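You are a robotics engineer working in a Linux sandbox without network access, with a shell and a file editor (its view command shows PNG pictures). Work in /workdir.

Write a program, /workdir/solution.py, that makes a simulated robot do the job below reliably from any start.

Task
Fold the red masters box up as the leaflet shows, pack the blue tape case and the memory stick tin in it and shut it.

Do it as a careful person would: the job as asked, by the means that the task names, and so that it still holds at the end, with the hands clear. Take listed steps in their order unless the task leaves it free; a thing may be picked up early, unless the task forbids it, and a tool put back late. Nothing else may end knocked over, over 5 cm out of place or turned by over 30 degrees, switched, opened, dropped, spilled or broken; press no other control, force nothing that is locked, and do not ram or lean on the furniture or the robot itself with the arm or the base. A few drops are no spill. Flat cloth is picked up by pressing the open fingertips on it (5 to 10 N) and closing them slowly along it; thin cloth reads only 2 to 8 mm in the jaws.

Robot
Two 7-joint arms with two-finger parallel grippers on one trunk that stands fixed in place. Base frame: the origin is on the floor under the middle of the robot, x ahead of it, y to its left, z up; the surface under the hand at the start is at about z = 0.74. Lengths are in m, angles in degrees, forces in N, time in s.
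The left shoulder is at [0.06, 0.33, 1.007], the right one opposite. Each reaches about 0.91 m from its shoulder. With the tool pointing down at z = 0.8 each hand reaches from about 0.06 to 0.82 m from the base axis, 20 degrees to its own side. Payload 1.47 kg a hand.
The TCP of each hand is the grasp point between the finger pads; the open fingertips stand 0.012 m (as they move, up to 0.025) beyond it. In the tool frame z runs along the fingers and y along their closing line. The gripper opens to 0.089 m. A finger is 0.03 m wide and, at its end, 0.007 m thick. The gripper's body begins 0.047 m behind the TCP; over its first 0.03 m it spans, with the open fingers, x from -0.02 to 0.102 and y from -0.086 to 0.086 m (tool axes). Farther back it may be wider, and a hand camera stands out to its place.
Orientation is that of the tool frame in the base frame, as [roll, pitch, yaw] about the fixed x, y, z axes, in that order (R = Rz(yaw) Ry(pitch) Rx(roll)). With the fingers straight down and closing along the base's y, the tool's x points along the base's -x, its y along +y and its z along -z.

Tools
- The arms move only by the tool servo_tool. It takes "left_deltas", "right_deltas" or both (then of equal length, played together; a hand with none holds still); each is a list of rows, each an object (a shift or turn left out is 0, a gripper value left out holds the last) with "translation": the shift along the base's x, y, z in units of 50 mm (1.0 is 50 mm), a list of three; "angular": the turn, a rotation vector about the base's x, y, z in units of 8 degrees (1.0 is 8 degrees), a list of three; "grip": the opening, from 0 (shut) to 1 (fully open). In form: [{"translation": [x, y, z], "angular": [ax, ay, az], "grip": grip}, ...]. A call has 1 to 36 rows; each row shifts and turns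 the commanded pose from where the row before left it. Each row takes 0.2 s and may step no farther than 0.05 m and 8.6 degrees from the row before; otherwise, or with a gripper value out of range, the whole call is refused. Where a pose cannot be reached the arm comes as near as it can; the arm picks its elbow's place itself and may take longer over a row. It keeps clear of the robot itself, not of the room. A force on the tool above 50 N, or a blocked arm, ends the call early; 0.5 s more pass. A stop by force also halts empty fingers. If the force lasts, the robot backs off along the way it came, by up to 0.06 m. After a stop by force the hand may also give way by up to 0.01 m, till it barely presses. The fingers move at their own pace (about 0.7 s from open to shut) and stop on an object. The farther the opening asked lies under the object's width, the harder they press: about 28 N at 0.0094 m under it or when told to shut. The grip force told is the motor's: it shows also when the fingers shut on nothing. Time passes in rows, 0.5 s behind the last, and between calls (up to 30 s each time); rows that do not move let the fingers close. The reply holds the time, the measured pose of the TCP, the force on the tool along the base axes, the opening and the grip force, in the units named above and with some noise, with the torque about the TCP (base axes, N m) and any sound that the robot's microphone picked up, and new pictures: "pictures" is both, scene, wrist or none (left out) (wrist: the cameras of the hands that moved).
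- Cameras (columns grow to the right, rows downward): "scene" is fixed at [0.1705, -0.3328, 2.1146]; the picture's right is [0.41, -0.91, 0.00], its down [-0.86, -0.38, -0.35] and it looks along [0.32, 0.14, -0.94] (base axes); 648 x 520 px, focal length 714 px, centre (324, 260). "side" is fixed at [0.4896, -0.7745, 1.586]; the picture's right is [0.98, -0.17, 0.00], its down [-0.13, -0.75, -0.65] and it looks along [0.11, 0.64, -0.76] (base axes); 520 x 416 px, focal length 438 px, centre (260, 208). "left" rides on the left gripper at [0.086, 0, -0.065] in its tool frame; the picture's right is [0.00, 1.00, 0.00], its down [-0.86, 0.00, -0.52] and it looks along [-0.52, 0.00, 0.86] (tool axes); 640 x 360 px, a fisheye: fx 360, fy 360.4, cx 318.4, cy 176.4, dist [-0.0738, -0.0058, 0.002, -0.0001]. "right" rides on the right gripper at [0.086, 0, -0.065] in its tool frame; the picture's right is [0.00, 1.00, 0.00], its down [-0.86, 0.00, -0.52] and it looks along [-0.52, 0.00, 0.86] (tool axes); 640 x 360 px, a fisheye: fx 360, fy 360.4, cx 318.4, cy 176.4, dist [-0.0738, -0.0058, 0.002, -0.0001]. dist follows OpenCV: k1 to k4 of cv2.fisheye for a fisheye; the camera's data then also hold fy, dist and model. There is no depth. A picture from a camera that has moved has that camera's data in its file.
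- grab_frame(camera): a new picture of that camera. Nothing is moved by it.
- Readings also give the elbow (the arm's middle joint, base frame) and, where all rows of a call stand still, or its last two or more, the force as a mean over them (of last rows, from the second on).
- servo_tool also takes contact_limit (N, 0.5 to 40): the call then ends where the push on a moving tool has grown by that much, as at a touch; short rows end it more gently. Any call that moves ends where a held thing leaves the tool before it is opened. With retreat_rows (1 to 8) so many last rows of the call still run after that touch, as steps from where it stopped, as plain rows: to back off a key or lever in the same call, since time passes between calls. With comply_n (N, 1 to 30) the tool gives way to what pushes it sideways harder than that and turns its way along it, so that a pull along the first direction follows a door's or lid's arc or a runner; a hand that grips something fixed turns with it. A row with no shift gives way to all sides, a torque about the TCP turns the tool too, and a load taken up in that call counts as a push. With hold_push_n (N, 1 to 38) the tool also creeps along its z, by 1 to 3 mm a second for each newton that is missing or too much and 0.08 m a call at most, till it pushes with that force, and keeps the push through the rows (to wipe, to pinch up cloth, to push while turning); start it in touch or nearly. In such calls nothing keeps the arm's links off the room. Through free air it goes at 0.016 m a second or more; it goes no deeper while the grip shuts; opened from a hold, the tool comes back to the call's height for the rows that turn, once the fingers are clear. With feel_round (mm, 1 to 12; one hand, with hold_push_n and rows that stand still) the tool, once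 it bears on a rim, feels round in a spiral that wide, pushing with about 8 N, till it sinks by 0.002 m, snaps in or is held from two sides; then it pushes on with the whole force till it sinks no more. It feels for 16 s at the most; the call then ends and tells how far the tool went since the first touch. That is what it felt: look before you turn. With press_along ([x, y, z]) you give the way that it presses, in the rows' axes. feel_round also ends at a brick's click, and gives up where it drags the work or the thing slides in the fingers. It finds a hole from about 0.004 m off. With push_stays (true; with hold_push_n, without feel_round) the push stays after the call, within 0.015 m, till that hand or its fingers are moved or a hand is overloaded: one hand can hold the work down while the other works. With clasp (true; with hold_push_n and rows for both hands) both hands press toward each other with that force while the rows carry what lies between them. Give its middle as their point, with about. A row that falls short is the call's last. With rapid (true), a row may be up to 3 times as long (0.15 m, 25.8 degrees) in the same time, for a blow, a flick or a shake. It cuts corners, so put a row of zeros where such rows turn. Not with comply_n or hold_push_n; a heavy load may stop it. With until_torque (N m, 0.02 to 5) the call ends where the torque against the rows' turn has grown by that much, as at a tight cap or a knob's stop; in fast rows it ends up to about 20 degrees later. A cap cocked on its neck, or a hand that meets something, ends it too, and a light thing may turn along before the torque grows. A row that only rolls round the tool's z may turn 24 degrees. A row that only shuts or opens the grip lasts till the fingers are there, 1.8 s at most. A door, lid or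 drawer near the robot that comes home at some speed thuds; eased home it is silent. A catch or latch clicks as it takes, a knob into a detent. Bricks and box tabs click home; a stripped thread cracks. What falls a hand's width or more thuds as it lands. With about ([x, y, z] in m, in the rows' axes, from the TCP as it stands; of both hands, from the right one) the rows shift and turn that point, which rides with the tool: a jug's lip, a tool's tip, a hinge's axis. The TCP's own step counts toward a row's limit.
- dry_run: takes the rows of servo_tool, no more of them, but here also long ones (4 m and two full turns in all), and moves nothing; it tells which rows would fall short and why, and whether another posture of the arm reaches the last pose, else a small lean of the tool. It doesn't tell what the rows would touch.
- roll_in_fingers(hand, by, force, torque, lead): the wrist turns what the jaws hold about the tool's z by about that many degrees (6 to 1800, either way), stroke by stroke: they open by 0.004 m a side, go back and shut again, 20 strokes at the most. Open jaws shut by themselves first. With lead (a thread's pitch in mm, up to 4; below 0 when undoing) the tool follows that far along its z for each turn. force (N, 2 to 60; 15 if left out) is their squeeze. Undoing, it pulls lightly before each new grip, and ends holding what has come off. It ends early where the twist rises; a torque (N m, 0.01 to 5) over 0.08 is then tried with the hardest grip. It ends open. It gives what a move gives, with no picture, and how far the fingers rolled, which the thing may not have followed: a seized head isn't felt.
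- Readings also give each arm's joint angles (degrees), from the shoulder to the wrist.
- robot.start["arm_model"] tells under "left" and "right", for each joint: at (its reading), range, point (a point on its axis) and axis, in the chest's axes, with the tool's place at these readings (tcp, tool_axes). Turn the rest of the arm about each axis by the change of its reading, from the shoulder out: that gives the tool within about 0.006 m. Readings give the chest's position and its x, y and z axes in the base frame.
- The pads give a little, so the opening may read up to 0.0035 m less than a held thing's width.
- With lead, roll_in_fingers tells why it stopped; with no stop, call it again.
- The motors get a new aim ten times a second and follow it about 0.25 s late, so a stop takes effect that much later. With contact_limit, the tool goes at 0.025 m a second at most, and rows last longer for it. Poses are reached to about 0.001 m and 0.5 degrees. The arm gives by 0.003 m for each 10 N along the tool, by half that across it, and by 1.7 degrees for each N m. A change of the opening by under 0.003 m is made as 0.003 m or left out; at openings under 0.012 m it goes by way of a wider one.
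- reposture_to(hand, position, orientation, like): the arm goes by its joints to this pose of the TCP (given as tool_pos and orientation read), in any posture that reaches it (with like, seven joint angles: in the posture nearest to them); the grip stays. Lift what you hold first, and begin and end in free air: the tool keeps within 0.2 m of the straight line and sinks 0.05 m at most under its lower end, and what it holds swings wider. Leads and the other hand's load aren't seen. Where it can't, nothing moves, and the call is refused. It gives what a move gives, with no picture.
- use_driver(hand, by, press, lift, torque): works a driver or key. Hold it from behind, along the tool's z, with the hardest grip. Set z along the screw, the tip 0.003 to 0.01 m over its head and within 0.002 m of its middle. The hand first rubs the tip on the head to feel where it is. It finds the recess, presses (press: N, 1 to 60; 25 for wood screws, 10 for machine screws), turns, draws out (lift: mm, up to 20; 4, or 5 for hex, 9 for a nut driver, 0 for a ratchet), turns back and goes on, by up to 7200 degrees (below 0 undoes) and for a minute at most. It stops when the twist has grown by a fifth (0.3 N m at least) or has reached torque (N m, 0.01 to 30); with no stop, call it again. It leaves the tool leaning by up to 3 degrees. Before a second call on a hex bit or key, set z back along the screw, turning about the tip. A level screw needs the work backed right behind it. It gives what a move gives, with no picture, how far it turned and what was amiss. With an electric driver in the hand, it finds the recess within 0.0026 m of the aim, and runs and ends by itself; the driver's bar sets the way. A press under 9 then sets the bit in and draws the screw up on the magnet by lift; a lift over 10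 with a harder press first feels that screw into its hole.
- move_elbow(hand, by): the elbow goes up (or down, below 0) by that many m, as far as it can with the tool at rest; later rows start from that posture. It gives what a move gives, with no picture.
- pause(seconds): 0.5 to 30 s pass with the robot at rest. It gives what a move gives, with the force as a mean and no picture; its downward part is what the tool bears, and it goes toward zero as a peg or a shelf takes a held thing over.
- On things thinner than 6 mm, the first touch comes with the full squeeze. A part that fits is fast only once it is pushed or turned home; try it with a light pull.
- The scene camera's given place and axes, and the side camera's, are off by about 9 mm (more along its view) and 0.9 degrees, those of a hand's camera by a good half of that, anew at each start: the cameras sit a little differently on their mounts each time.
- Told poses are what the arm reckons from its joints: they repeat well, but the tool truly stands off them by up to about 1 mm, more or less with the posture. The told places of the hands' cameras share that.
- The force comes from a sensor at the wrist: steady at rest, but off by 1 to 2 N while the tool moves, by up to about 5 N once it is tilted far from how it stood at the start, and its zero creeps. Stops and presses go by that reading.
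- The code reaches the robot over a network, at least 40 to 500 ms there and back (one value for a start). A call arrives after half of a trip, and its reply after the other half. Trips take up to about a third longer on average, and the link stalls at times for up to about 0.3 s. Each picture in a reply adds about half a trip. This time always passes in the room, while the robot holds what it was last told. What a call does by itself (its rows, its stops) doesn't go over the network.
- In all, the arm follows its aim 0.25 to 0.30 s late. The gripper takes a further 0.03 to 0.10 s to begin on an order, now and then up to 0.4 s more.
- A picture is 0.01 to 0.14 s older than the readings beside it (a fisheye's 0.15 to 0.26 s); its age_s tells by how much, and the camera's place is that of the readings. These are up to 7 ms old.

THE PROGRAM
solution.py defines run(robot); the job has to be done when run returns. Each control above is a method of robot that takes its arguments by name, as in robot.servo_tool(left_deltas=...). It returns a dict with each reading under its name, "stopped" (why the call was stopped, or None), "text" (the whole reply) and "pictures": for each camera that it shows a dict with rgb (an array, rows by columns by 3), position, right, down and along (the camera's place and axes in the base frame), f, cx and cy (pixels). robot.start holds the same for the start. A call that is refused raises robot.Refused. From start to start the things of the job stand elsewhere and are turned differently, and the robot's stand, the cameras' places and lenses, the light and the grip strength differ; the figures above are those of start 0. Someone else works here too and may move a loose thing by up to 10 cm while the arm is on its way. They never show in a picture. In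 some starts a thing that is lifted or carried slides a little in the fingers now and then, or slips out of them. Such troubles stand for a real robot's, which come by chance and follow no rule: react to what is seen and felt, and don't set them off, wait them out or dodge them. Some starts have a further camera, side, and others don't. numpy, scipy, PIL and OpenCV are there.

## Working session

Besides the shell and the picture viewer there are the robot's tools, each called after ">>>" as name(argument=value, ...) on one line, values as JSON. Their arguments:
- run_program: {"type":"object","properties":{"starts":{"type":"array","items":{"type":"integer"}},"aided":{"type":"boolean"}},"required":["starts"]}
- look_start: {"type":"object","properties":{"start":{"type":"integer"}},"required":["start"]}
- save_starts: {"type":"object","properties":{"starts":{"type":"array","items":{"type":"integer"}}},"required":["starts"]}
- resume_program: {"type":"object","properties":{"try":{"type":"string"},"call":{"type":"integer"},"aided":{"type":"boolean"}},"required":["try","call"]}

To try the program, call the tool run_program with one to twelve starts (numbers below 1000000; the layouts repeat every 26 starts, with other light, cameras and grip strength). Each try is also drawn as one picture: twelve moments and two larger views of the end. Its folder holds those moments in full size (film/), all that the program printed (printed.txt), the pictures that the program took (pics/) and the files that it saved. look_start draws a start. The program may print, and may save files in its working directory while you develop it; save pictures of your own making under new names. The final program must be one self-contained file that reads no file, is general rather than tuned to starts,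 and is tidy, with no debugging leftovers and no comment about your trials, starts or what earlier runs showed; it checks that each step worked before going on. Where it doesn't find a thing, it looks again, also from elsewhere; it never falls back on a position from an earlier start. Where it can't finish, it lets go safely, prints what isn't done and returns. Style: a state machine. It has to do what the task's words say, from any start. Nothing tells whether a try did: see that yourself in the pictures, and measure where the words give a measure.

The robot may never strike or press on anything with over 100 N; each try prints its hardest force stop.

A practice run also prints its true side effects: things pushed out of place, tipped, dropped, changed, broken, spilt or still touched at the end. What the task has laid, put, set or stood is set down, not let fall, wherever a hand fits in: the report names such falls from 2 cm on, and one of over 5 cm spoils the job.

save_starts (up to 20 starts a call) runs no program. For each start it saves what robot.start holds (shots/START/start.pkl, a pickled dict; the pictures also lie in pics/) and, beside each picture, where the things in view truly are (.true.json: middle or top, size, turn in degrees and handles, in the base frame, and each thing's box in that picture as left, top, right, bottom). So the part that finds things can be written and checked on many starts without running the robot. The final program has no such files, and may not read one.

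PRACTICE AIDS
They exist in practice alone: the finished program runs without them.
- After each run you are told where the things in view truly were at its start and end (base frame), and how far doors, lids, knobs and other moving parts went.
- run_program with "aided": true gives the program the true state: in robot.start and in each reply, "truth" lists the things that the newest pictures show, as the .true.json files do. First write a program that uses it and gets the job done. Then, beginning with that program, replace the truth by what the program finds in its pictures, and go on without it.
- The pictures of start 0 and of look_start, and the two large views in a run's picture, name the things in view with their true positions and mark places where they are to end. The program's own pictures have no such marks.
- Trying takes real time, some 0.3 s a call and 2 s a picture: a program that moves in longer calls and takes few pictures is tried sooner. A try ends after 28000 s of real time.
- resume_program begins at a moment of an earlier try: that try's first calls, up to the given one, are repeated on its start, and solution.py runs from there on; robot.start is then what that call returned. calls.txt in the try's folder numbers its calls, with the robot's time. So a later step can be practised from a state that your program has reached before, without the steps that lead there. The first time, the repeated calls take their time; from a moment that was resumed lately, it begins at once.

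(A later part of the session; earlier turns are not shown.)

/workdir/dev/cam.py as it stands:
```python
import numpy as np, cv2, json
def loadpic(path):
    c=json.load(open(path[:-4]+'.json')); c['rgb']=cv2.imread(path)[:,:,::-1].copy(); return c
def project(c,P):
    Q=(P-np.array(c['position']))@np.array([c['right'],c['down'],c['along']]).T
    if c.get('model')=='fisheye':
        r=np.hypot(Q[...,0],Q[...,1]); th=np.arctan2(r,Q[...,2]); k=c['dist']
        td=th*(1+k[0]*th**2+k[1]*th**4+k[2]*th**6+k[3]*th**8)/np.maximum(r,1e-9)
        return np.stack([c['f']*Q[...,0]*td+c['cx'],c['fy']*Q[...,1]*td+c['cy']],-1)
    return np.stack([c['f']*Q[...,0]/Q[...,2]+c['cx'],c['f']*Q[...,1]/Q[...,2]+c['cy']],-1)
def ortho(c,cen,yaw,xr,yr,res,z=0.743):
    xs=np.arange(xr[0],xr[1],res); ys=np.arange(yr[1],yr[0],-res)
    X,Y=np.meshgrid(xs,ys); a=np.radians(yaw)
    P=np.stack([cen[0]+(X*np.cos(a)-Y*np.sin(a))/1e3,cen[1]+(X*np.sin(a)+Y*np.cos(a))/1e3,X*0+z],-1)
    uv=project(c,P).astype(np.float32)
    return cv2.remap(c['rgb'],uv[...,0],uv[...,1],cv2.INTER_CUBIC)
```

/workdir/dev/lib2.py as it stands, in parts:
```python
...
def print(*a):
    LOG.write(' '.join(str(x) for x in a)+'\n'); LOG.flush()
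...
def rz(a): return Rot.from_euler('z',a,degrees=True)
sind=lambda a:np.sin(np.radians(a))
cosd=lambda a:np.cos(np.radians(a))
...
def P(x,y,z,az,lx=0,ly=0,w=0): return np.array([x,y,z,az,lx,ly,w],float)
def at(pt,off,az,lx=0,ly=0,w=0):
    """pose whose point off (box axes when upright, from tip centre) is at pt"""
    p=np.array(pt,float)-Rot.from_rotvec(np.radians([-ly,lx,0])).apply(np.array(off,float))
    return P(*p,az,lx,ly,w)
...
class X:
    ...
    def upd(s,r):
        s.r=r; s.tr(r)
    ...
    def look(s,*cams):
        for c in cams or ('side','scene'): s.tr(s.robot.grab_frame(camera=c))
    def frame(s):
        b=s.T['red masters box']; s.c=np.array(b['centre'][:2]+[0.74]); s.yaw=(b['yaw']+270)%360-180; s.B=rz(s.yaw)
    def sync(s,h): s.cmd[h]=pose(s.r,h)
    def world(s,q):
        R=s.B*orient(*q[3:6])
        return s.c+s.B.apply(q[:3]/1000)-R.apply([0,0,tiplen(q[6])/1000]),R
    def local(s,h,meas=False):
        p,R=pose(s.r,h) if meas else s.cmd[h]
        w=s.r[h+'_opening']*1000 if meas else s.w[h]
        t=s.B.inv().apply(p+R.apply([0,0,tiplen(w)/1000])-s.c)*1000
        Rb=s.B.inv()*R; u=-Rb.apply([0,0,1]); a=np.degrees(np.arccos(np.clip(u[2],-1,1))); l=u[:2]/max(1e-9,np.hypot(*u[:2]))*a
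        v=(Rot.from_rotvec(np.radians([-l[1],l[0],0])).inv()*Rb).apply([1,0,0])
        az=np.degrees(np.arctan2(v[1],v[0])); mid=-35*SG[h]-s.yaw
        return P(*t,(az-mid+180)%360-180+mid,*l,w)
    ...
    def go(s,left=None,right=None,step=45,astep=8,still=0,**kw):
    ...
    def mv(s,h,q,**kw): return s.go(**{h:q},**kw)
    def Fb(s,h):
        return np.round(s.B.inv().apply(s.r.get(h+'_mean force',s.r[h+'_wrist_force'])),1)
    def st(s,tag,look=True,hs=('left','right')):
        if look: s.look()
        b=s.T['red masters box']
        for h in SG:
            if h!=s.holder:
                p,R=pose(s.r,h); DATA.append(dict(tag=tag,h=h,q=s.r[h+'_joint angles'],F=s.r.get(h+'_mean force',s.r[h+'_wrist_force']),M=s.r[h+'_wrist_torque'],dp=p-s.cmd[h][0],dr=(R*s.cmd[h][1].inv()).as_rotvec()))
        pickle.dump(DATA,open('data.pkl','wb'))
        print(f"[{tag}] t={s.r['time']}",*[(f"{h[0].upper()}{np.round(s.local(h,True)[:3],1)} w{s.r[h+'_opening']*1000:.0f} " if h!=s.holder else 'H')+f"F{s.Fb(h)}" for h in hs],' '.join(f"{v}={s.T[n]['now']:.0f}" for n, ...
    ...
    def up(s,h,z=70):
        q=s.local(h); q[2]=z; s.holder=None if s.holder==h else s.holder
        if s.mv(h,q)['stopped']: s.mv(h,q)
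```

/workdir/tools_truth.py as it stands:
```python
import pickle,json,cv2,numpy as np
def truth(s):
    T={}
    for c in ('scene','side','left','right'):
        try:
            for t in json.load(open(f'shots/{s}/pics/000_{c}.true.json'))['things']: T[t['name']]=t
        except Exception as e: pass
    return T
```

>>> resume_program(try="042_start25", call=272, aided=true)

```text
start 25: the program crashed; ended at 458 s after 106 calls; force stops 1, the hardest at 50 N; side effects: mb box lid is still touched; picture: runs/043_start25/film.png
truly, at the start (base frame, m): red masters box middle [0.56, -0.007, 0.741], turned -96.0 degrees; blue tape case middle [0.416, 0.279, 0.748], turned -84.0 degrees; red masters box inside top [0.562, -0.007, 0.743], turned -96.0 degrees; memory stick tin middle [0.495, -0.238, 0.748], turned -86.0 degrees; red masters box right front ear middle [0.458, -0.108, 0.741], turned to 0.0 degrees (shut 90.0, open 0.0); red masters box right side middle [0.549, -0.117, 0.741], turned to 0.0 degrees (shut 90.0, open 0.0); red masters box right back ear middle [0.639, -0.126, 0.741], turned to 0.0 degrees (shut 90.0, open 0.0); red masters box left front ear middle [0.479, 0.112, 0.741], turned to 0.0 degrees (shut 90.0, open 0.0); red masters box front wall middle [0.469, 0.002, 0.741], turned to -0.0 degrees (shut 90.0, open 0.0); red masters box wall top middle [0.447, 0.004, 0.741], turned to 0.0 degrees (shut 90.0, open 0.0); red masters box inner wall middle [0.425, 0.006, 0.741], turned to 0.0 degrees (shut 90.0, open 0.0); red masters box left side middle [0.571, 0.103, 0.741], turned to 0.0 degrees (shut 90.0, open 0.0); red masters box back wall middle [0.65, -0.016, 0.741], turned to 0.0 degrees (shut 90.0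, open 0.0); red masters box right lid wing middle [0.728, -0.125, 0.741], turned to 0.0 degrees (shut 90.0, open 0.0); red masters box left back ear middle [0.66, 0.094, 0.741], turned to 0.0 degrees (shut 90.0, open 0.0); box leaflet middle [0.776, -0.38, 0.873], turned -74.0 degrees
truly, at the end (base frame, m): red masters box middle [0.549, -0.03, 0.742], turned 0.0 degrees; blue tape case middle [0.416, 0.279, 0.748], turned -84.0 degrees; red masters box inside top [0.549, -0.029, 0.743], turned 0.0 degrees; memory stick tin middle [0.495, -0.238, 0.748], turned -86.0 degrees; red masters box lid middle [0.55, 0.146, 0.741], turned to 0.0 degrees (shut 90.0, open 0.0); red masters box lid flap middle [0.55, 0.227, 0.742], turned to 0.1 degrees (shut 90.0, open 0.0); red masters box back wall middle [0.549, 0.06, 0.742], turned to -0.0 degrees (shut 90.0, open 0.0); red masters box left lid wing middle [0.449, 0.149, 0.743], turned to 5.3 degrees (shut 90.0, open 0.0); red masters box left back ear middle [0.479, 0.041, 0.76], turned to 81.7 degrees (shut 90.0, open 0.0); red masters box right lid wing middle [0.651, 0.148, 0.743], turned to 7.2 degrees (shut 90.0, open 0.0); red masters box right back ear middle [0.619, 0.04, 0.76], turned to 82.2 degrees (shut 90.0, open 0.0); red masters box left side middle [0.458, -0.03, 0.761], turned to 89.9 degrees (shut 90.0, open 0.0); red masters box right side middle [0.641, -0.031, 0.761], turned to 89.8 degrees (shut 90.0, open 0.0); red masters box inner wall middle [0.549, -0.095, 0.762], turned to 97.2 degrees (shut 90.0, open 0.0); red masters box wall top middle [0.549, -0.099, 0.78], turned to 81.6 degrees (shut 90.0, open 0.0); red masters box front wall middle [0.549, -0.102, 0.761], turned to 89.3 degrees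 (shut 90.0, open 0.0)
truly, parts that move: red masters box right front ear turns from 90 (shut) to 0 (open) degrees: 0 at the start, 0 to 90.1 on the way, 89.5 at the end; red masters box right side turns from 90 (shut) to 0 (open) degrees: 0 at the start, 0 to 89.8 on the way, 89.8 at the end; red masters box right back ear turns from 90 (shut) to 0 (open) degrees: 0 at the start, 0 to 82.4 on the way, 82.2 at the end; red masters box left front ear turns from 90 (shut) to 0 (open) degrees: 0 at the start, 0 to 0 on the way, 0 at the end; red masters box front wall turns from 90 (shut) to 0 (open) degrees: -0 at the start, -0 to 90.7 on the way, 89.3 at the end; red masters box wall top turns from 90 (shut) to 0 (open) degrees: 0 at the start, 0 to 81.8 on the way, 81.6 at the end; red masters box inner wall turns from 90 (shut) to 0 (open) degrees: 0 at the start, 0 to 98.8 on the way, 97.2 at the end; red masters box left side turns from 90 (shut) to 0 (open) degrees: 0 at the start, 0 to 90 on the way, 89.9 at the end
Traceback (most recent call last):
  File "solution.py", line 206, in run
    fold(x,'left',(242.5,0),(1,0),31,0,165)
    ~~~~^^^^^^^^^^^^^^^^^^^^^^^^^^^^^^^^^^^
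  File "solution.py", line 158, in fold
    x.mv(h,[T(L+8,60),T(L+8,4)],still=1)
    ~~~~^^^^^^^^^^^^^^^^^^^^^^^^^^^^^^^^
  File "solution.py", line 120, in mv
    def mv(s,h,q,**kw): return s.go(**{h:q},**kw)
                               ~~~~^^^^^^^^^^^^^^
  File "solution.py", line 114, in go
    if 'passed its limit' in r['stopped']: raise RuntimeError('force stop')
                                           ^^^^^^^^^^^^^^^^^^^^^^^^^^^^^^^^
RuntimeError: force stop
```

```bash
cd /workdir && ./L
```

```text
/workdir/runs/043_start25
[hold] t=326.9 L[ 99.4 160.2  81. ] w0 F[ 0.1 -0.2  0.2] HF[-2.5 -4.5 34. ] LS=90 RS=90 RF=90 LB=82 RB=82 FW=89 WT=81 IW=98 [2. 1. 1.] -89.0 0
[pre] t=332.6 L[159.7 130.9   0.3] w0 F[-3.   6.7  4.1] HF[-2.2 -4.3 34. ]  [0. 0. 1.] -89.0 0
[up 20] t=334.7 L[154.9 130.7  28.3] w0 F[ 1.5  5.  -1.3] HF[-2.5 -4.6 34.2] BW=12 LID=7 LW=5 [0. 0. 1.] -89.0 0
[up 40] t=337.6 L[140.6 124.8  56.5] w0 F[ 0.1 -0.1  0.3] HF[-2.7 -4.5 34.6] BW=0 LID=-0 LW=1 [0. 0. 1.] -90.0 0
[up 60] t=339.8 L[116.8 124.9  76.3] w0 F[0. 0. 0.] HF[-2.4 -4.3 34.3]  [0. 0. 1.] -90.0 0
[up 80] t=341.9 L[ 87.6 124.5  86.6] w0 F[ 0.1 -0.   0.4] HF[-2.3 -4.4 34.3]  [0. 0. 1.] -90.0 0
[down] t=346.8 L[160.9 125.1   3.1] w0 F[-2.5  0.7  6.2] HF[-2.1 -4.1 33.8]  [0. 0. 1.] -90.0 0
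[off] t=348.8 L[159.9 139.7  58.6] w0 F[-0.1  0.1 -0.6] HF[-2.3 -4.4 34.1]  [0. 0. 1.] -89.0 0
   (slip 1 2 )
[hold] t=357.3 L[160.2 139.6  60.2] w0 F[-0.1 -0.3  0.2] HF[-4.  -7.7 34.3]  [3. 2. 2.] -89.0 0
[pre] t=363.1 L[165.5 130.2   0.5] w0 F[-3.2 12.8  4.1] HF[-4.1 -8.1 35. ]  [0. 0. 2.] -89.0 0
[lifted] t=366.2 L[164.5 111.4  17.8] w0 F[-0.  -0.2  0.2] HF[-4.3 -8.  35.2] LW=5 [0. 0. 2.] -89.0 0
[behind] t=368.3 L[164.9 138.2   3.6] w0 F[-0.1  0.   0.1] HF[-4.3 -8.  35.2]  [0. 0. 2.] -89.0 0
[top 164.5] t=374.6 L[165.1  81.1   8.9] w0 F[-0.  -0.1  0.2] HF[-4.1 -7.8 35. ]  [0. 0. 2.] -89.0 0
[top 164.5] t=378.8 L[165.1  81.1   8.9] w0 F[-0.  -0.1  0.2] HF[-4.  -7.7 34.9]  [0. 0. 2.] -89.0 0
[done] t=382.6 L[165.7 130.7  70.4] w0 F[-0.  -0.2  0.1] HF[-4.  -7.8 35. ]  [0. 0. 2.] -89.0 0
[hold] t=399.3 HF[-5.   4.5 34.2] R[  99.4 -159.3   48.4] w0 F[ 1.4  0.2 -0.3]  [2. 0. 2.] -90.0 0
[pre] t=405.0 HF[-3.1  4.3 33.8] R[ 166.  -130.3    0.7] w0 F[ -5.7 -16.1   8.4]  [ 2. -1.  2.] -89.0 0
[lifted] t=407.9 HF[-3.5  5.1 34.3] R[ 167.4 -127.1   12.8] w0 F[ -0.1 -17.6   0.2] RW=24 [ 2. -2.  2.] -89.0 0
[behind] t=410.1 HF[-3.6  4.9 34.4] R[ 165.1 -138.     1.6] w0 F[ 1.4  0.2 -0.1] RW=7 [ 2. -2.  2.] -89.0 0
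[top 168.8] t=416.9 HF[-3.4  4.9 34.4] R[165.6 -81.    7.2] w0 F[ 1.4  0.  -0.3]  [ 2. -2.  2.] -89.0 0
[top 168.8] t=421.2 HF[-3.4  4.9 34.3] R[165.6 -81.    7.2] w0 F[ 1.4  0.  -0.3]  [ 2. -2.  2.] -89.0 0
[done] t=424.9 HF[-3.1  4.8 34. ] R[ 165.7 -130.2   68.7] w0 F[ 1.5  0.  -0.3]  [ 2. -2.  2.] -89.0 0
[pinched] t=439.8 L[103.9 298.2  90.8] w0 F[-0.  -0.1 -0. ] R[-68.6  -1.7  15.8] w10 F[ 1.7 -0.  -0.3] IW=99 [0. 0. 2.] -88.0 0
None
[carried] t=444.9 L[384.6 -52.5  90.8] w0 F[-0.2  0.1  0. ] R[-69.7   0.7  16. ] w10 F[-0.2 -1.7 -0.2]  [-1.  3.  2.] 0.0 0
[let go] t=448.3 L[384.6 -52.4  90.8] w0 F[-0.2 -0.   0. ] R[-68.7   0.8  69.1] w40 F[-0.2 -1.7 -0.4] IW=97 [-1.  3.  2.] 0.0 0
[ 0.55 -0.03  0.74] 90.0
[hold] t=455.7 L[328.8  10.2  71.3] w0 F[ 0.1 -0.1  0.2] HF[-6.8  1.2 34.3]  [ 1. -2.  2.] 0.0 0
   STOP stopped in row 5 (left hand): the force on the tool passed its limit at 50 N (the readings are from after the stop); the commanded pose is now the measured one
```

```bash
cd /workdir
python3 - <<'EOF'
import sys; sys.path.insert(0,'.')
from tools_truth import truth
import numpy as np
np.set_printoptions(suppress=True,precision=3,linewidth=200)
for s in range(26):
    T=truth(s); b=T['red masters box']; l=T.get('box leaflet'); o=f"{s:2d} box {b['centre'][0]:.2f} {b['centre'][1]:+.2f} {(b['yaw']+270)%360-180:+4.0f} "
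    for n in ('blue tape case','memory stick tin'):
        t=T.get(n); o+=f"| {t['centre'][0]:.2f} {t['centre'][1]:+.2f} {t['yaw']:+4.0f} " if t else '| none            '
    if l:
        a=np.radians(l['yaw']); u=np.array([np.cos(a),np.sin(a)]); v=np.array([-u[1],u[0]]); c=np.array(l['centre'][:2]); L,W=l['size'][:2]
        C=sorted([c+i*u*L/2+j*v*W/2 for i in (-1,1) for j in (-1,1)],key=lambda p:-p[1])
        o+=f"| leaf {l['size']} yaw {l['yaw']} left corners {C[0]} {C[1]} near {min(C,key=lambda p:p[0])}"
    print(o, [k for k in T if not k.startswith('red') and k not in ('blue tape case','memory stick tin','box leaflet')])
EOF
```

```text
 0 box 0.57 +0.00  +16 | 0.54 +0.22  -83 | 0.52 -0.26  -95  []
 1 box 0.54 -0.06   -2 | 0.47 +0.14  -84 | 0.50 -0.33  -86  []
 2 box 0.55 -0.09  +17 | 0.51 +0.09 +180 | 0.48 -0.35  -87  []
 3 box 0.50 -0.10  -27 | 0.47 +0.13  -83 | 0.52 -0.34  -97  []
 4 box 0.55 -0.07  +15 | 0.53 +0.16  -87 | 0.57 -0.39  -85  []
 5 box 0.49 +0.11  -36 | 0.50 +0.34  -83 | 0.43 -0.16  -77  []
 6 box 0.52 +0.01  +13 | 0.44 +0.19  +11 | 0.49 -0.27  -93  []
 7 box 0.51 -0.02  -23 | 0.56 +0.18  -90 | 0.55 -0.32  -88  []
 8 box 0.55 -0.00  +23 | 0.46 +0.20  -87 | 0.54 -0.25  -96  []
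 9 box 0.53 -0.06   -5 | 0.52 +0.16  -91 | 0.50 -0.30  -87  []
10 box 0.63 -0.10 -156 | 0.49 +0.12  -85 | 0.54 -0.36  -83  []
11 box 0.51 +0.04   +7 | 0.49 +0.22  -89 | 0.42 -0.18   +2  []
12 box 0.57 +0.00  +21 | 0.47 +0.22  -92 | 0.51 -0.23 -163  []
13 box 0.52 +0.16  +20 | 0.43 +0.36  -92 | 0.50 -0.09   -7  []
14 box 0.56 -0.07  -17 | 0.51 +0.20  -97 | 0.49 -0.30  -94 | leaf [0.42, 0.193, 0.265] yaw -83.0 left corners [ 0.839 -0.25 ] [ 0.648 -0.273] near [ 0.648 -0.273] []
15 box 0.56 +0.00  -22 | 0.54 +0.21  -91 | 0.48 -0.18  +25  []
16 box 0.58 +0.03   -5 | 0.51 +0.28  -85 | 0.53 -0.18  -98  []
17 box 0.52 +0.03  +11 | 0.45 +0.20  -87 | 0.46 -0.35  -84  []
18 box 0.55 +0.04   -5 | 0.49 +0.26  -93 | 0.52 -0.22  -87  []
19 box 0.60 -0.05  +36 | 0.56 +0.17  -89 | 0.56 -0.37  -83  []
20 box 0.58 +0.06   -3 | 0.43 +0.22  -84 | 0.43 -0.18  +43  []
21 box 0.58 +0.07  +11 | 0.49 +0.27  -90 | 0.50 -0.18  +18  []
22 box 0.52 +0.11  +11 | 0.51 +0.30  -89 | 0.52 -0.19  -89  []
23 box 0.50 +0.05  +25 | 0.47 +0.28 +141 | 0.44 -0.16  -86  []
24 box 0.51 +0.12   +0 | 0.46 +0.29   +6 | 0.44 -0.16  -97  []
25 box 0.56 -0.01   -6 | 0.42 +0.28  -84 | 0.49 -0.24  -86 | leaf [0.42, 0.193, 0.265] yaw -74.0 left corners [ 0.811 -0.152] [ 0.625 -0.205] near [ 0.625 -0.205] []
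```

View /workdir/v/o2.png

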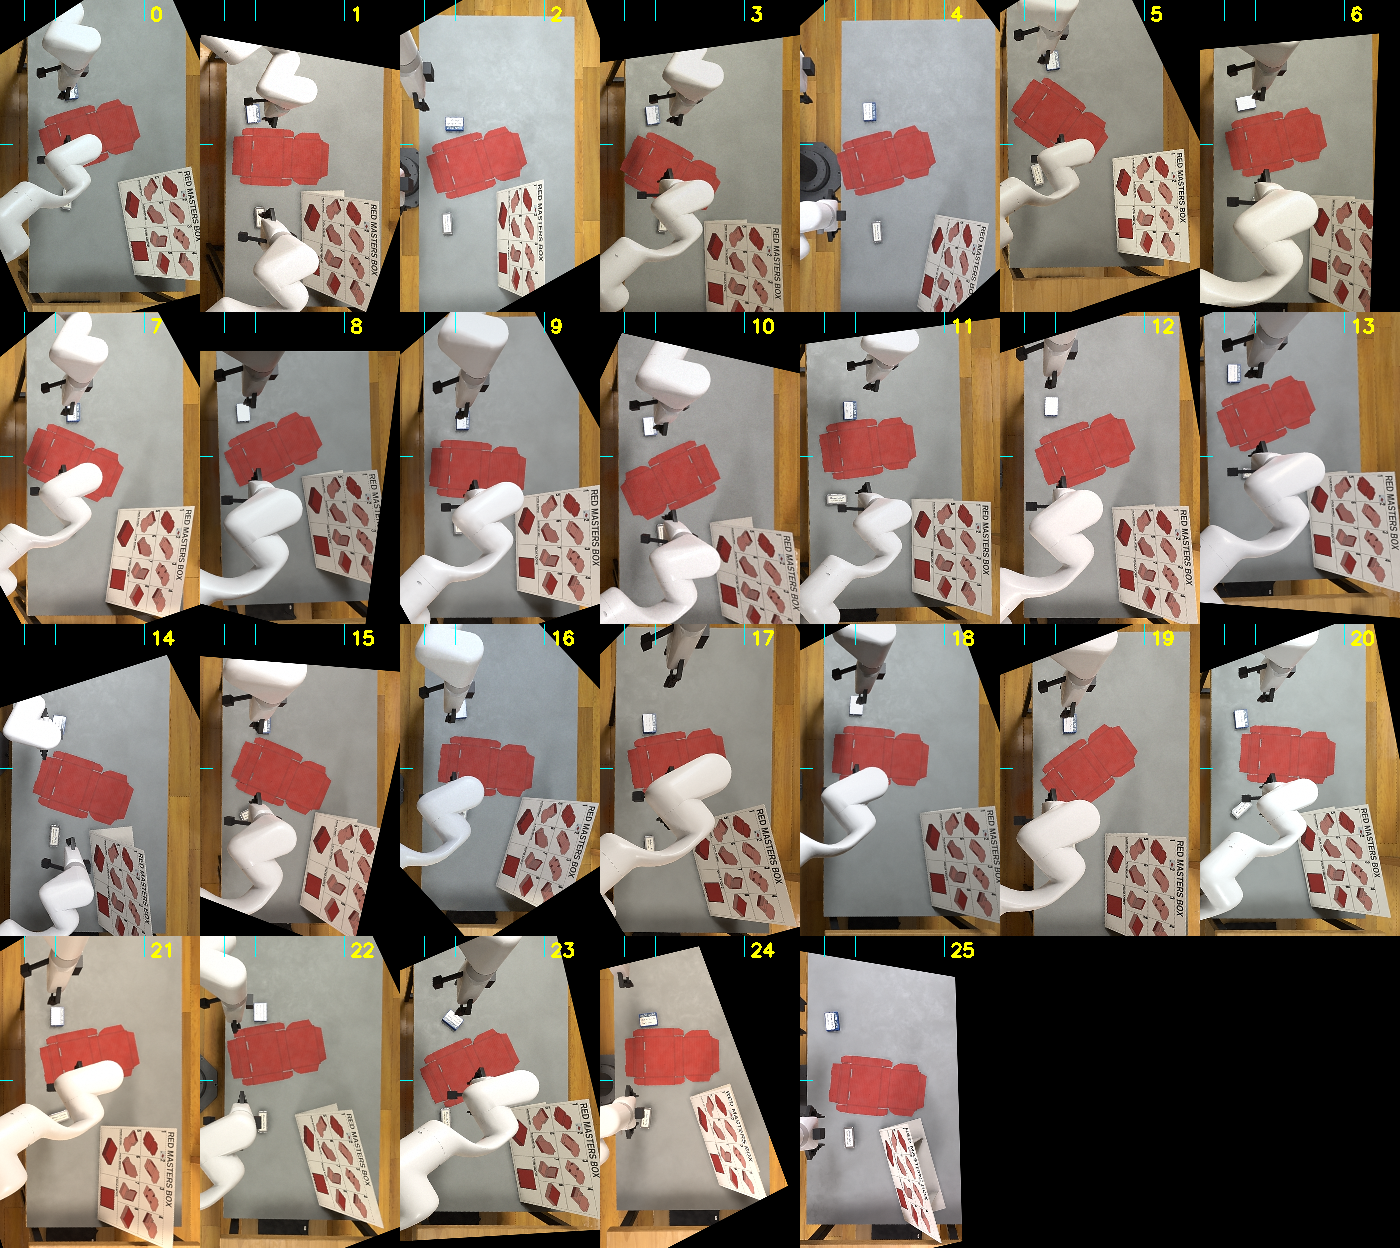

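```bash
cd /workdir && cat dev/o2.py
```

```text
import sys,os; sys.path.insert(0,'dev'); sys.path.insert(0,'.')
from cam import *
ims=[]
for s in range(26):
    c=loadpic(f'shots/{s}/pics/000_scene.png')
    im=ortho(c,(0,0),0,(250,1150),(-750,650),4.5,z=0.74)
    for x in (0.36,0.5,0.9): cv2.line(im,(int((x*1000-250)/4.5),0),(int((x*1000-250)/4.5),20),(0,255,255),1)
    cv2.line(im,(0,int(650/4.5)),(12,int(650/4.5)),(0,255,255),1)
    cv2.putText(im,str(s),(150,20),0,.6,(255,255,0),2)
    ims.append(im)
ims+= [ims[0]*0]*2
cv2.imwrite('v/o2.png',np.vstack([np.hstack(ims[i:i+7]) for i in range(0,28,7)])[:,:,::-1])
```

```bash
cd /workdir
python3 - <<'EOF'
s=open('/workdir/dev/lib2.py').read()
s=s.replace("        if s.mv(h,q)['stopped']: s.mv(h,q)","        s.mv(h,q,still=1); s.sync(h); s.mv(h,q,still=1)")
open('/workdir/dev/lib2.py','w').write(s)
EOF
cat > dev/steps4.py <<'EOF'
def fold(x,h,c,n,L,az,top,pre=14,lean=7,w=40):
    c=np.array(c,float); n=np.array(n,float); r=L-7
    def U(d,z): return at([*(c+n*d),z],[*(n*w/2),0],az,*(n*lean),w)
    T=lambda d,z:P(*(c+n*(d+7)),z,az)
    x.mv(h,[U(L+6,60),U(L+6,4)],still=1)
    x.mv(h,U(L+6,-6),step=2,contact_limit=2)
    z0=x.local(h,True)[2]-U(0,0)[2]; print('z0',z0)
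    x.mv(h,U(L-pre,z0),step=4,still=1)
    x.st('pre')
    for aa in ((5,10,15),(20,25,30),(35,40,45,50,55)):
        x.mv(h,[U(L*cosd(a)-pre*np.interp(a,[20,55],[1,0.6]),z0+L*sind(a)+np.interp(a,[0,10],[0,3])) for a in aa])
        x.st('lifted')
    arc=lambda a:T(r*cosd(a)+1.5*sind(a),1.5+r*sind(a)-1.5*cosd(a))
    x.mv(h,[U(L+6,L*.66),U(L+10,30),T(L+6,30),T(L+6,3)],step=15); x.st('behind')
    x.mv(h,[T(L-4,5),arc(40),arc(60)],step=8)
    def ang():
        q=x.local(h,True); dy=7-(q[:2]-c)@n; dz=q[2]-1.5
        return 180-np.degrees(np.arctan2(dz,dy)-1.5/np.hypot(dy,dz))
    k=top+4
    x.mv(h,[arc(a) for a in np.linspace(80,k,7)],step=8,still=8)
    for i in range(3):
        e=top-ang(); x.st(f'top {ang():.1f}')
        if e<1: break
        k+=e; x.mv(h,arc(k),still=6)
    x.upd(x.robot.pause(seconds=3)); x.st(f'top {ang():.1f}')
    x.mv(h,[arc(a) for a in np.linspace(top,90,5)]+[T(18,30),T(28,70)],step=10); x.st('done')
def carry2(x,h,q,tx,ty,tyaw):
    u=q.copy(); u[2]=70; u[6]=40; d=q.copy(); d[6]=40
    x.mv(h,[u,d,q],still=4); x.st('pinched')
    d=np.array([tx,ty,0.74])-x.c; da=tyaw-x.yaw
    k=int(max(np.linalg.norm(d)/0.02,abs(da)/5))+1
    q=x.local(h); rows=[]
    for i in range(k):
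        x.c=x.c+d/k; x.yaw+=da/k; x.B=rz(x.yaw)
        p1,R1=x.world(q); p0,R0=x.cmd[h]; x.cmd[h]=(p1,R1)
        rows.append({'translation':list((p1-p0)/0.05),'angular':list(np.degrees((R1*R0.inv()).as_rotvec())/8)})
    x.upd(x.robot.servo_tool(**{h+'_deltas':rows})); print(x.r['stopped']); x.st('carried')
def tilt(x,h,top):
    q=x.local(h)
    T=lambda a:at([71.5,q[1],1.5],[71.5-q[0],0,1.5-q[2]],q[3],a,0,0)
    for aa in ((10,20),(30,40),(50,),(60,),(70,),(80,)):
        if aa[-1]<=top: x.mv(h,[T(a) for a in aa],astep=5,step=15); x.st(f'tilt {aa[-1]}'); print(x.r[h+'_joint angles'],x.r[h+'_wrist_torque'])
    x.mv(h,[T(a) for a in range(top-10,-1,-10)],astep=5,step=15,still=1); x.st('back')
    q[6]=40; x.mv(h,q,still=2); q[2]=70; x.mv(h,q); x.st('let go'); x.frame(); print(x.c,x.yaw)
EOF
cat > dev/e16.py <<'EOF'
def run(robot):
    x=X(robot); x.look(); x.frame()
    x.go(left=P(100,400,150,90),right=P(-68,-60,80,-90))
    carry2(x,'right',P(-68,30,18,-90),0.52,-0.04,90)
    tilt(x,'right',80)
EOF
cat dev/lib2.py dev/steps4.py dev/e16.py > solution.py
```

```text
(no output)
```

>>> resume_program(try="042_start25", call=272, aided=true)

```text
start 25: the program ran to its end; ended at 350 s after 34 calls; force stops 0; side effects: none; picture: runs/044_start25/film.png
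truly, at the start (base frame, m): red masters box middle [0.56, -0.007, 0.741], turned -96.0 degrees; blue tape case middle [0.416, 0.279, 0.748], turned -84.0 degrees; red masters box inside top [0.562, -0.007, 0.743], turned -96.0 degrees; memory stick tin middle [0.495, -0.238, 0.748], turned -86.0 degrees; red masters box right front ear middle [0.458, -0.108, 0.741], turned to 0.0 degrees (shut 90.0, open 0.0); red masters box right side middle [0.549, -0.117, 0.741], turned to 0.0 degrees (shut 90.0, open 0.0); red masters box right back ear middle [0.639, -0.126, 0.741], turned to 0.0 degrees (shut 90.0, open 0.0); red masters box left front ear middle [0.479, 0.112, 0.741], turned to 0.0 degrees (shut 90.0, open 0.0); red masters box front wall middle [0.469, 0.002, 0.741], turned to -0.0 degrees (shut 90.0, open 0.0); red masters box wall top middle [0.447, 0.004, 0.741], turned to 0.0 degrees (shut 90.0, open 0.0); red masters box inner wall middle [0.425, 0.006, 0.741], turned to 0.0 degrees (shut 90.0, open 0.0); red masters box left side middle [0.571, 0.103, 0.741], turned to 0.0 degrees (shut 90.0, open 0.0); red masters box back wall middle [0.65, -0.016, 0.741], turned to 0.0 degrees (shut 90.0, open 0.0); red masters box right lid wing middle [0.728, -0.125, 0.741], turned to 0.0 degrees (shut 90.0, open 0.0); red masters box left back ear middle [0.66, 0.094, 0.741], turned to 0.0 degrees (shut 90.0, open 0.0); box leaflet middle [0.776, -0.38, 0.873], turned -74.0 degrees
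truly, at the end (base frame, m): red masters box middle [0.519, -0.026, 0.741], turned 1.0 degrees; blue tape case middle [0.416, 0.279, 0.748], turned -84.0 degrees; red masters box inside top [0.519, -0.024, 0.743], turned 1.0 degrees; memory stick tin middle [0.495, -0.238, 0.748], turned -86.0 degrees; red masters box wall top middle [0.52, -0.094, 0.78], turned to 83.0 degrees (shut 90.0, open 0.0); red masters box front wall middle [0.52, -0.097, 0.761], turned to 89.2 degrees (shut 90.0, open 0.0); red masters box inner wall middle [0.52, -0.09, 0.762], turned to 95.8 degrees (shut 90.0, open 0.0); red masters box right front ear middle [0.588, -0.093, 0.76], turned to 89.5 degrees (shut 90.0, open 0.0); red masters box left side middle [0.427, -0.027, 0.761], turned to 89.6 degrees (shut 90.0, open 0.0); red masters box right side middle [0.611, -0.024, 0.761], turned to 89.7 degrees (shut 90.0, open 0.0); red masters box left back ear middle [0.448, 0.045, 0.76], turned to 81.7 degrees (shut 90.0, open 0.0); red masters box back wall middle [0.518, 0.064, 0.749], turned to 22.2 degrees (shut 90.0, open 0.0); red masters box right back ear middle [0.588, 0.046, 0.76], turned to 82.3 degrees (shut 90.0, open 0.0); red masters box lid middle [0.516, 0.143, 0.78], turned to -1.0 degrees (shut 90.0, open 0.0); red masters box left lid wing middle [0.415, 0.144, 0.781], turned to 0.2 degrees (shut 90.0, open 0.0); red masters box lid flap middle [0.515, 0.219, 0.809], turned to 0.0 degrees (shut 90.0, open 0.0)
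truly, parts that move: red masters box right front ear turns from 90 (shut) to 0 (open) degrees: 0 at the start, 0 to 89.5 on the way, 89.5 at the end; red masters box right side turns from 90 (shut) to 0 (open) degrees: 0 at the start, 0 to 89.8 on the way, 89.7 at the end; red masters box right back ear turns from 90 (shut) to 0 (open) degrees: 0 at the start, 0 to 86.7 on the way, 82.3 at the end; red masters box left front ear turns from 90 (shut) to 0 (open) degrees: 0 at the start, 0 to 0 on the way, 0 at the end; red masters box front wall turns from 90 (shut) to 0 (open) degrees: -0 at the start, -0 to 90.7 on the way, 89.2 at the end; red masters box wall top turns from 90 (shut) to 0 (open) degrees: 0 at the start, 0 to 83 on the way, 83 at the end; red masters box inner wall turns from 90 (shut) to 0 (open) degrees: 0 at the start, 0 to 98.9 on the way, 95.8 at the end; red masters box left side turns from 90 (shut) to 0 (open) degrees: 0 at the start, 0 to 90 on the way, 89.6 at the end
```

```bash
cd /workdir && ./L; tail -1 runs/044*/calls.txt
```

```text
/workdir/runs/044_start25
[pinched] t=326.4 L[100.1 398.9 150.1] w0 F[ 0.1 -0.2  0.3] R[-68.5  29.5  17.8] w10 F[ 1.  -0.1 -0.2] LS=90 RS=90 LB=82 RB=82 FW=90 WT=82 IW=99 [0. 0. 2.] -89.0 0
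None
[carried] t=332.1 L[494.6 -84.1 150.1] w0 F[-0.3 -0.   0.2] R[-67.1  31.4  17.9] w10 F[-0.1 -1.2 -0.1]  [1. 2. 2.] 0.0 0
[tilt 20] t=334.2 L[494.7 -84.  150.1] w0 F[-0.1  0.1  0.3] R[-52.8  30.5  64.8] w10 F[ 0.6 -1.5  0.3] FW=91 BW=11 LID=7 [ 7.  1. 29.] 0.0 18
[27.4, 23.5, 9.7, 109.4, -22.3, 61.4, 50.2] [0.23, 0.26, -0.1]
[tilt 40] t=336.4 L[494.6 -84.  150.2] w0 F[-0.3 -0.1  0.1] R[-22.9  30.8 105.3] w10 F[-0.5 -0.6  2.9] BW=27 LID=10 [22.  1. 51.] 0.0 37
[39.6, 36.9, 7.9, 85.2, -30.0, 89.9, 56.2] [0.46, 0.17, -0.03]
[tilt 50] t=338.1 L[494.6 -84.  150.1] w0 F[-0.1 -0.   0. ] R[ -4.8  30.7 119.4] w10 F[-0.1 -1.3  2. ] LB=85 RB=85 BW=40 LID=7 [30.  2. 59.] 0.0 47
[46.1, 47.8, 5.7, 68.6, -33.5, 104.5, 55.3] [0.42, 0.04, -0.04]
[tilt 60] t=339.9 L[494.6 -84.  150.2] w0 F[-0.1  0.1  0. ] R[ 17.3  30.9 131.1] w10 F[ 0.2 -2.3  2.4] LB=86 RB=86 BW=52 LID=6 [41.  1. 65.] 0.0 57
[52.8, 64.7, 1.6, 42.3, -37.6, 121.2, 49.2] [0.43, 0.28, -0.24]
   ! right hand out of reach, approached as far as the arm can: row 1 (row 1: the arm is stretched; short by 0.006 m and 2.0 degrees)
[tilt 70] t=341.4 L[494.5 -84.1 150.1] w0 F[-0.1 -0.1  0. ] R[ 22.2  30.9 133.7] w10 F[ 0.1 -2.9  2.6] BW=56 LID=4 [42.  1. 66.] 0.0 60
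[55.0, 75.4, -1.9, 24.7, -39.4, 128.8, 43.0] [0.4, 0.21, -0.29]
   ! right hand out of reach, approached as far as the arm can: row 1 (row 1: the arm is stretched; short by 0.011 m and 4.0 degrees)
[tilt 80] t=342.9 L[494.6 -84.1 150.1] w0 F[-0.1 -0.2  0.1] R[ 22.5  31.4 133.5] w10 F[-0.1 -2.9  3. ]  [42.  2. 66.] -1.0 60
[55.2, 77.5, -2.2, 21.2, -39.8, 130.1, 41.8] [0.37, 0.21, -0.26]
   ! right hand out of reach, approached as far as the arm can: row 1 (row 1: the arm is stretched; short by 0.009 m and 4.0 degrees)
[back] t=344.5 L[494.6 -84.1 150.1] w0 F[ 0.  -0.1  0.1] R[ 22.6  31.6 133.4] w10 F[-0.1 -2.8  2.8]  [42.  2. 66.] -1.0 60
[let go] t=349.1 L[494.7 -83.9 150.3] w0 F[-0.2  0.1  0.1] R[-68.5  30.5  69.4] w40 F[ 0.2 -1.2 -0.4] LB=82 RB=82 FW=89 WT=83 IW=96 BW=22 LID=-1 [14.  1.  1.] 1.0 0
[ 0.52 -0.03  0.74] 91.0
306 349.5 s grab_frame
```

```bash
cd /workdir
cat >> dev/steps4.py <<'EOF'
def holdlid(x,h,s=90,y=0,lean=-28,a0=35,n=35):
    T=lambda a:at([71.5+s*cosd(a),y,5+s*sind(a)],[-7,0,0],-90,lean,0,0)
    u=T(a0); u[2]+=50
    x.mv(h,[u,T(a0)]); x.mv(h,[T(a) for a in np.linspace(a0,0,6)],step=6,still=2); x.st('lid down')
    z=[{'translation':[0,0,0]}]
    r=x.robot.servo_tool(**{h+'_deltas':z*12},hold_push_n=n,push_stays=True,press_along=[0,0,-1])
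    x.upd(r); x.sync(h); x.holder=h; print(x.local(h,True))
EOF
cat > dev/e17.py <<'EOF'
def run(robot):
    x=X(robot); x.look(); x.frame()
    holdlid(x,'right'); x.st('hold')
    t=x.T['lid']; print(t); x.yaw=90+(x.T['red masters box']['yaw']); x.B=rz(x.yaw); x.c=np.array(t['pivot'][:2]+[0.74])-x.B.apply([0.1096,0,0]); print(x.c,x.yaw)
    x.mv('left',P(250,150,100,0))
    fold(x,'left',(195,87),(0,1),29.5,0,163,pre=11)
    fold(x,'left',(195,-87),(0,-1),29.5,0,163,pre=11)
    x.mv('left',[P(280,-100,80,0),P(280,0,80,-90)])
    fold(x,'left',(242.5,0),(1,0),31,-90,165,pre=13)
    x.up('right',90); x.go(right=P(-100,0,120,-90)); x.st('end')
EOF
cat dev/lib2.py dev/steps4.py dev/e17.py > solution.py
```

```text
(no output)
```

>>> resume_program(try="044_start25", call=306, aided=true)

```text
start 25: the program crashed; ended at 394 s after 38 calls; force stops 1, the hardest at 55 N; side effects: mb box lid is still touched; picture: runs/045_start25/film.png
truly, at the start (base frame, m): red masters box middle [0.56, -0.007, 0.741], turned -96.0 degrees; blue tape case middle [0.416, 0.279, 0.748], turned -84.0 degrees; red masters box inside top [0.562, -0.007, 0.743], turned -96.0 degrees; memory stick tin middle [0.495, -0.238, 0.748], turned -86.0 degrees; red masters box right front ear middle [0.458, -0.108, 0.741], turned to 0.0 degrees (shut 90.0, open 0.0); red masters box right side middle [0.549, -0.117, 0.741], turned to 0.0 degrees (shut 90.0, open 0.0); red masters box right back ear middle [0.639, -0.126, 0.741], turned to 0.0 degrees (shut 90.0, open 0.0); red masters box left front ear middle [0.479, 0.112, 0.741], turned to 0.0 degrees (shut 90.0, open 0.0); red masters box front wall middle [0.469, 0.002, 0.741], turned to -0.0 degrees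 (shut 90.0, open 0.0); red masters box wall top middle [0.447, 0.004, 0.741], turned to 0.0 degrees (shut 90.0, open 0.0); red masters box inner wall middle [0.425, 0.006, 0.741], turned to 0.0 degrees (shut 90.0, open 0.0); red masters box left side middle [0.571, 0.103, 0.741], turned to 0.0 degrees (shut 90.0, open 0.0); red masters box back wall middle [0.65, -0.016, 0.741], turned to 0.0 degrees (shut 90.0, open 0.0); red masters box right lid wing middle [0.728, -0.125, 0.741], turned to 0.0 degrees (shut 90.0, open 0.0); red masters box left back ear middle [0.66, 0.094, 0.741], turned to 0.0 degrees (shut 90.0, open 0.0); box leaflet middle [0.776, -0.38, 0.873], turned -74.0 degrees
truly, at the end (base frame, m): red masters box middle [0.529, -0.018, 0.768], turned 0.0 degrees; blue tape case middle [0.415, 0.288, 0.748], turned -79.0 degrees; red masters box inside top [0.529, -0.016, 0.769], turned 0.0 degrees; memory stick tin middle [0.495, -0.238, 0.748], turned -86.0 degrees; red masters box lid middle [0.528, 0.153, 0.741], turned to -0.0 degrees (shut 90.0, open 0.0); red masters box back wall middle [0.529, 0.067, 0.741], turned to 21.6 degrees (shut 90.0, open 0.0); red masters box right back ear middle [0.599, 0.055, 0.759], turned to 82.1 degrees (shut 90.0, open 0.0); red masters box right lid wing middle [0.629, 0.156, 0.742], turned to 0.2 degrees (shut 90.0, open 0.0); red masters box lid flap middle [0.528, 0.234, 0.744], turned to 10.3 degrees (shut 90.0, open 0.0); red masters box left back ear middle [0.459, 0.054, 0.759], turned to 81.6 degrees (shut 90.0, open 0.0); red masters box left lid wing middle [0.427, 0.155, 0.742], turned to 0.2 degrees (shut 90.0, open 0.0); red masters box right side middle [0.621, -0.011, 0.786], turned to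 89.7 degrees (shut 90.0, open 0.0); red masters box left side middle [0.438, -0.012, 0.786], turned to 89.6 degrees (shut 90.0, open 0.0); red masters box inner wall middle [0.53, -0.071, 0.811], turned to 95.8 degrees (shut 90.0, open 0.0); red masters box wall top middle [0.53, -0.068, 0.829], turned to 83.0 degrees (shut 90.0, open 0.0); red masters box front wall middle [0.53, -0.078, 0.812], turned to 89.2 degrees (shut 90.0, open 0.0)
truly, parts that move: red masters box right front ear turns from 90 (shut) to 0 (open) degrees: 0 at the start, 0 to 0 on the way, 0 at the end; red masters box right side turns from 90 (shut) to 0 (open) degrees: 0 at the start, 0 to 89.8 on the way, 89.7 at the end; red masters box right back ear turns from 90 (shut) to 0 (open) degrees: 0 at the start, 0 to 86.7 on the way, 82.1 at the end; red masters box left front ear turns from 90 (shut) to 0 (open) degrees: 0 at the start, 0 to 0 on the way, 0 at the end; red masters box front wall turns from 90 (shut) to 0 (open) degrees: -0 at the start, -0 to 90.7 on the way, 89.2 at the end; red masters box wall top turns from 90 (shut) to 0 (open) degrees: 0 at the start, 0 to 83 on the way, 83 at the end; red masters box inner wall turns from 90 (shut) to 0 (open) degrees: 0 at the start, 0 to 98.9 on the way, 95.8 at the end; red masters box left side turns from 90 (shut) to 0 (open) degrees: 0 at the start, 0 to 90 on the way, 89.6 at the end
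Traceback (most recent call last):
  File "solution.py", line 201, in run
    fold(x,'left',(195,-87),(0,-1),29.5,0,163,pre=11)
    ~~~~^^^^^^^^^^^^^^^^^^^^^^^^^^^^^^^^^^^^^^^^^^^^^
  File "solution.py", line 148, in fold
    x.mv(h,[U(L+6,60),U(L+6,4)],still=1)
    ~~~~^^^^^^^^^^^^^^^^^^^^^^^^^^^^^^^^
  File "solution.py", line 120, in mv
    def mv(s,h,q,**kw): return s.go(**{h:q},**kw)
                               ~~~~^^^^^^^^^^^^^^
  File "solution.py", line 114, in go
    if 'passed its limit' in r['stopped']: raise RuntimeError('force stop')
                                           ^^^^^^^^^^^^^^^^^^^^^^^^^^^^^^^^
RuntimeError: force stop
```

```bash
cd /workdir && ./L; tail -1 runs/045*/calls.txt
```

```text
/workdir/runs/045_start25
[lid down] t=355.9 L[479.  -93.5 150.2] w0 F[-0.2  0.   0.1] R[168.7  -0.7   9.7] w0 F[-0.8 -0.3  3.5] LS=90 RS=90 LB=82 RB=82 FW=89 WT=83 IW=96 BW=22 LID=5 FL=4 [ 6. -0. 28.] 1.0 22
[171.17  -3.49   3.7  -89.75 -28.9    0.5    0.  ]
[hold] t=359.7 L[478.9 -92.5 151. ] w0 F[-0.2  0.   0.1] HF[-8.3  7.1 28.2] LID=0 FL=10 [ 8. -2. 28.] 1.0 22
{'name': 'red masters box lid', 'centre': [0.519, 0.153, 0.741], 'moves': 'turns', 'axis': [1.0, 0.01, 0.0], 'pivot': [0.52, 0.087, 0.741], 'now': 0.0, 'shut_open': [90.0, 0.0]}
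[ 0.52 -0.02  0.74] 91.0
z0 1.1899593624424423
[pre] t=368.7 L[196.4  94.1   2.8] w43 F[ 2.3 13.2  7.8] HF[-10.    7.8  34.8]  [ 6.  1. 28.] 1.0 22
[lifted] t=370.7 L[197.8  92.    9.4] w42 F[ 0.7  8.7 -2.9] HF[-7.3  4.4 33. ] LW=13 [ 6. -1. 28.] 1.0 22
[lifted] t=372.6 L[195.7  83.4  21.5] w40 F[0.  0.  0.1] HF[-7.2  4.3 33.1] LW=0 [ 6. -1. 28.] 1.0 22
[lifted] t=374.9 L[195.6  77.5  30.8] w40 F[ 0.   0.1 -0.1] HF[-7.3  4.6 33.2]  [ 6. -1. 28.] 1.0 22
[behind] t=377.6 L[195.9 129.9   2.9] w0 F[0.  0.1 0.3] HF[-7.9  5.4 34.7]  [ 6. -1. 28.] 1.0 22
[top 167.1] t=383.7 L[195.6  72.3   8. ] w0 F[-0.1  0.1  0.2] HF[-7.8  5.4 34.7]  [ 6. -1. 28.] 1.0 22
[top 167.1] t=388.0 L[195.5  72.4   8. ] w0 F[-0.1  0.2  0.3] HF[-7.8  5.3 34.6]  [ 6. -1. 28.] 1.0 22
[done] t=391.7 L[195.3 122.9  70.1] w0 F[-0.1  0.2  0.2] HF[-7.6  5.2 34.8]  [ 6. -1. 28.] 1.0 22
   STOP stopped in row 7 (left hand): the force on the tool passed its limit at 55 N (the readings are from after the stop) (hand on the other arm); the commanded pose is now the measured one
344 394.2 s servo_tool
```

```bash
cd /workdir && python3 - <<'EOF'
s=open('/workdir/dev/steps4.py').read()
a=s.index("    x.mv(h,U(L-pre,z0),step=4,still=1)"); b=s.index("    arc=lambda a:T(r*cosd")
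s=s[:a]+'''    F0=x.Fb(h)[:2]@n
    x.mv(h,[U(L-pre,z0),U(L-pre,z0+3)],step=4,still=2)
    for i in range(3):
        f=x.Fb(h)[:2]@n-F0; x.st(f'pre {pre:.1f} {f:.1f}')
        if f>push-1.5: break
        pre+=min(8,(push-f)*1.1); x.mv(h,U(L-pre,z0+3),step=4,still=2)
    for aa in ((5,10,15),(20,25,30),(35,40,45,50,55)):
        x.mv(h,[U(L*cosd(a)-pre*np.interp(a,[25,55],[1,0.5]),z0+3+L*sind(a)) for a in aa])
        x.st('lifted')
'''+s[b:]
s=s.replace("lean=7,w=40):","lean=7,w=40,push=16):")
open('/workdir/dev/steps4.py','w').write(s)
EOF
cat > dev/e17.py <<'EOF'
def lidframe(x):
    x.look(); t=x.T['lid']; x.yaw=90+(x.T['red masters box']['yaw']); x.B=rz(x.yaw); x.c=np.array(t['pivot'][:2]+[0.74])-x.B.apply([0.1096,0,0]); print(x.c,x.yaw)
def run(robot):
    x=X(robot); x.look(); x.frame()
    x.mv('left',[P(300,100,100,0,w=80),P(305,104,5,0,w=80)]); x.mv('left',[P(360,104,5,0,w=80),P(360,104,100,0,w=0)],step=15)
    holdlid(x,'right'); x.st('hold')
    lidframe(x)
    x.mv('left',P(250,150,100,0))
    fold(x,'left',(195,87),(0,1),29.5,0,163)
    x.mv('left',[P(300,120,80,0),P(300,-120,80,0)]); lidframe(x)
    fold(x,'left',(195,-87),(0,-1),29.5,0,163)
    x.mv('left',[P(300,-120,80,0),P(300,0,80,-90)]); lidframe(x)
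    fold(x,'left',(242.5,0),(1,0),31,-90,165)
    x.up('right',90); x.go(right=P(-100,0,120,-90)); x.st('end')
EOF
sed -i "s/    x.mv('left',\[P(300,100,100,0,w=80).*/    x.mv('left',[P(240,140,120,0),P(245,140,120,0)])/" dev/e17.py
python3 - <<'EOF'
s=open('/workdir/dev/e17.py').read()
s=s.replace("    x.mv('left',[P(240,140,120,0),P(245,140,120,0)])\n","""    x.mv('left',[P(420,100,120,0,w=85),P(305,110,120,5,w=85),P(305,110,2,5,w=85),P(305,110,2,5,w=50)],still=3); x.mv('left',[P(305,110,30,5,w=50),P(440,20,30,5,w=50),P(440,20,2,5,w=50),P(440,20,2,5,w=85)],still=3); x.mv('left',P(400,100,120,0))
""")
open('/workdir/dev/e17.py','w').write(s)
EOF
cat dev/lib2.py dev/steps4.py dev/e17.py > solution.py
```

```text
(no output)
```

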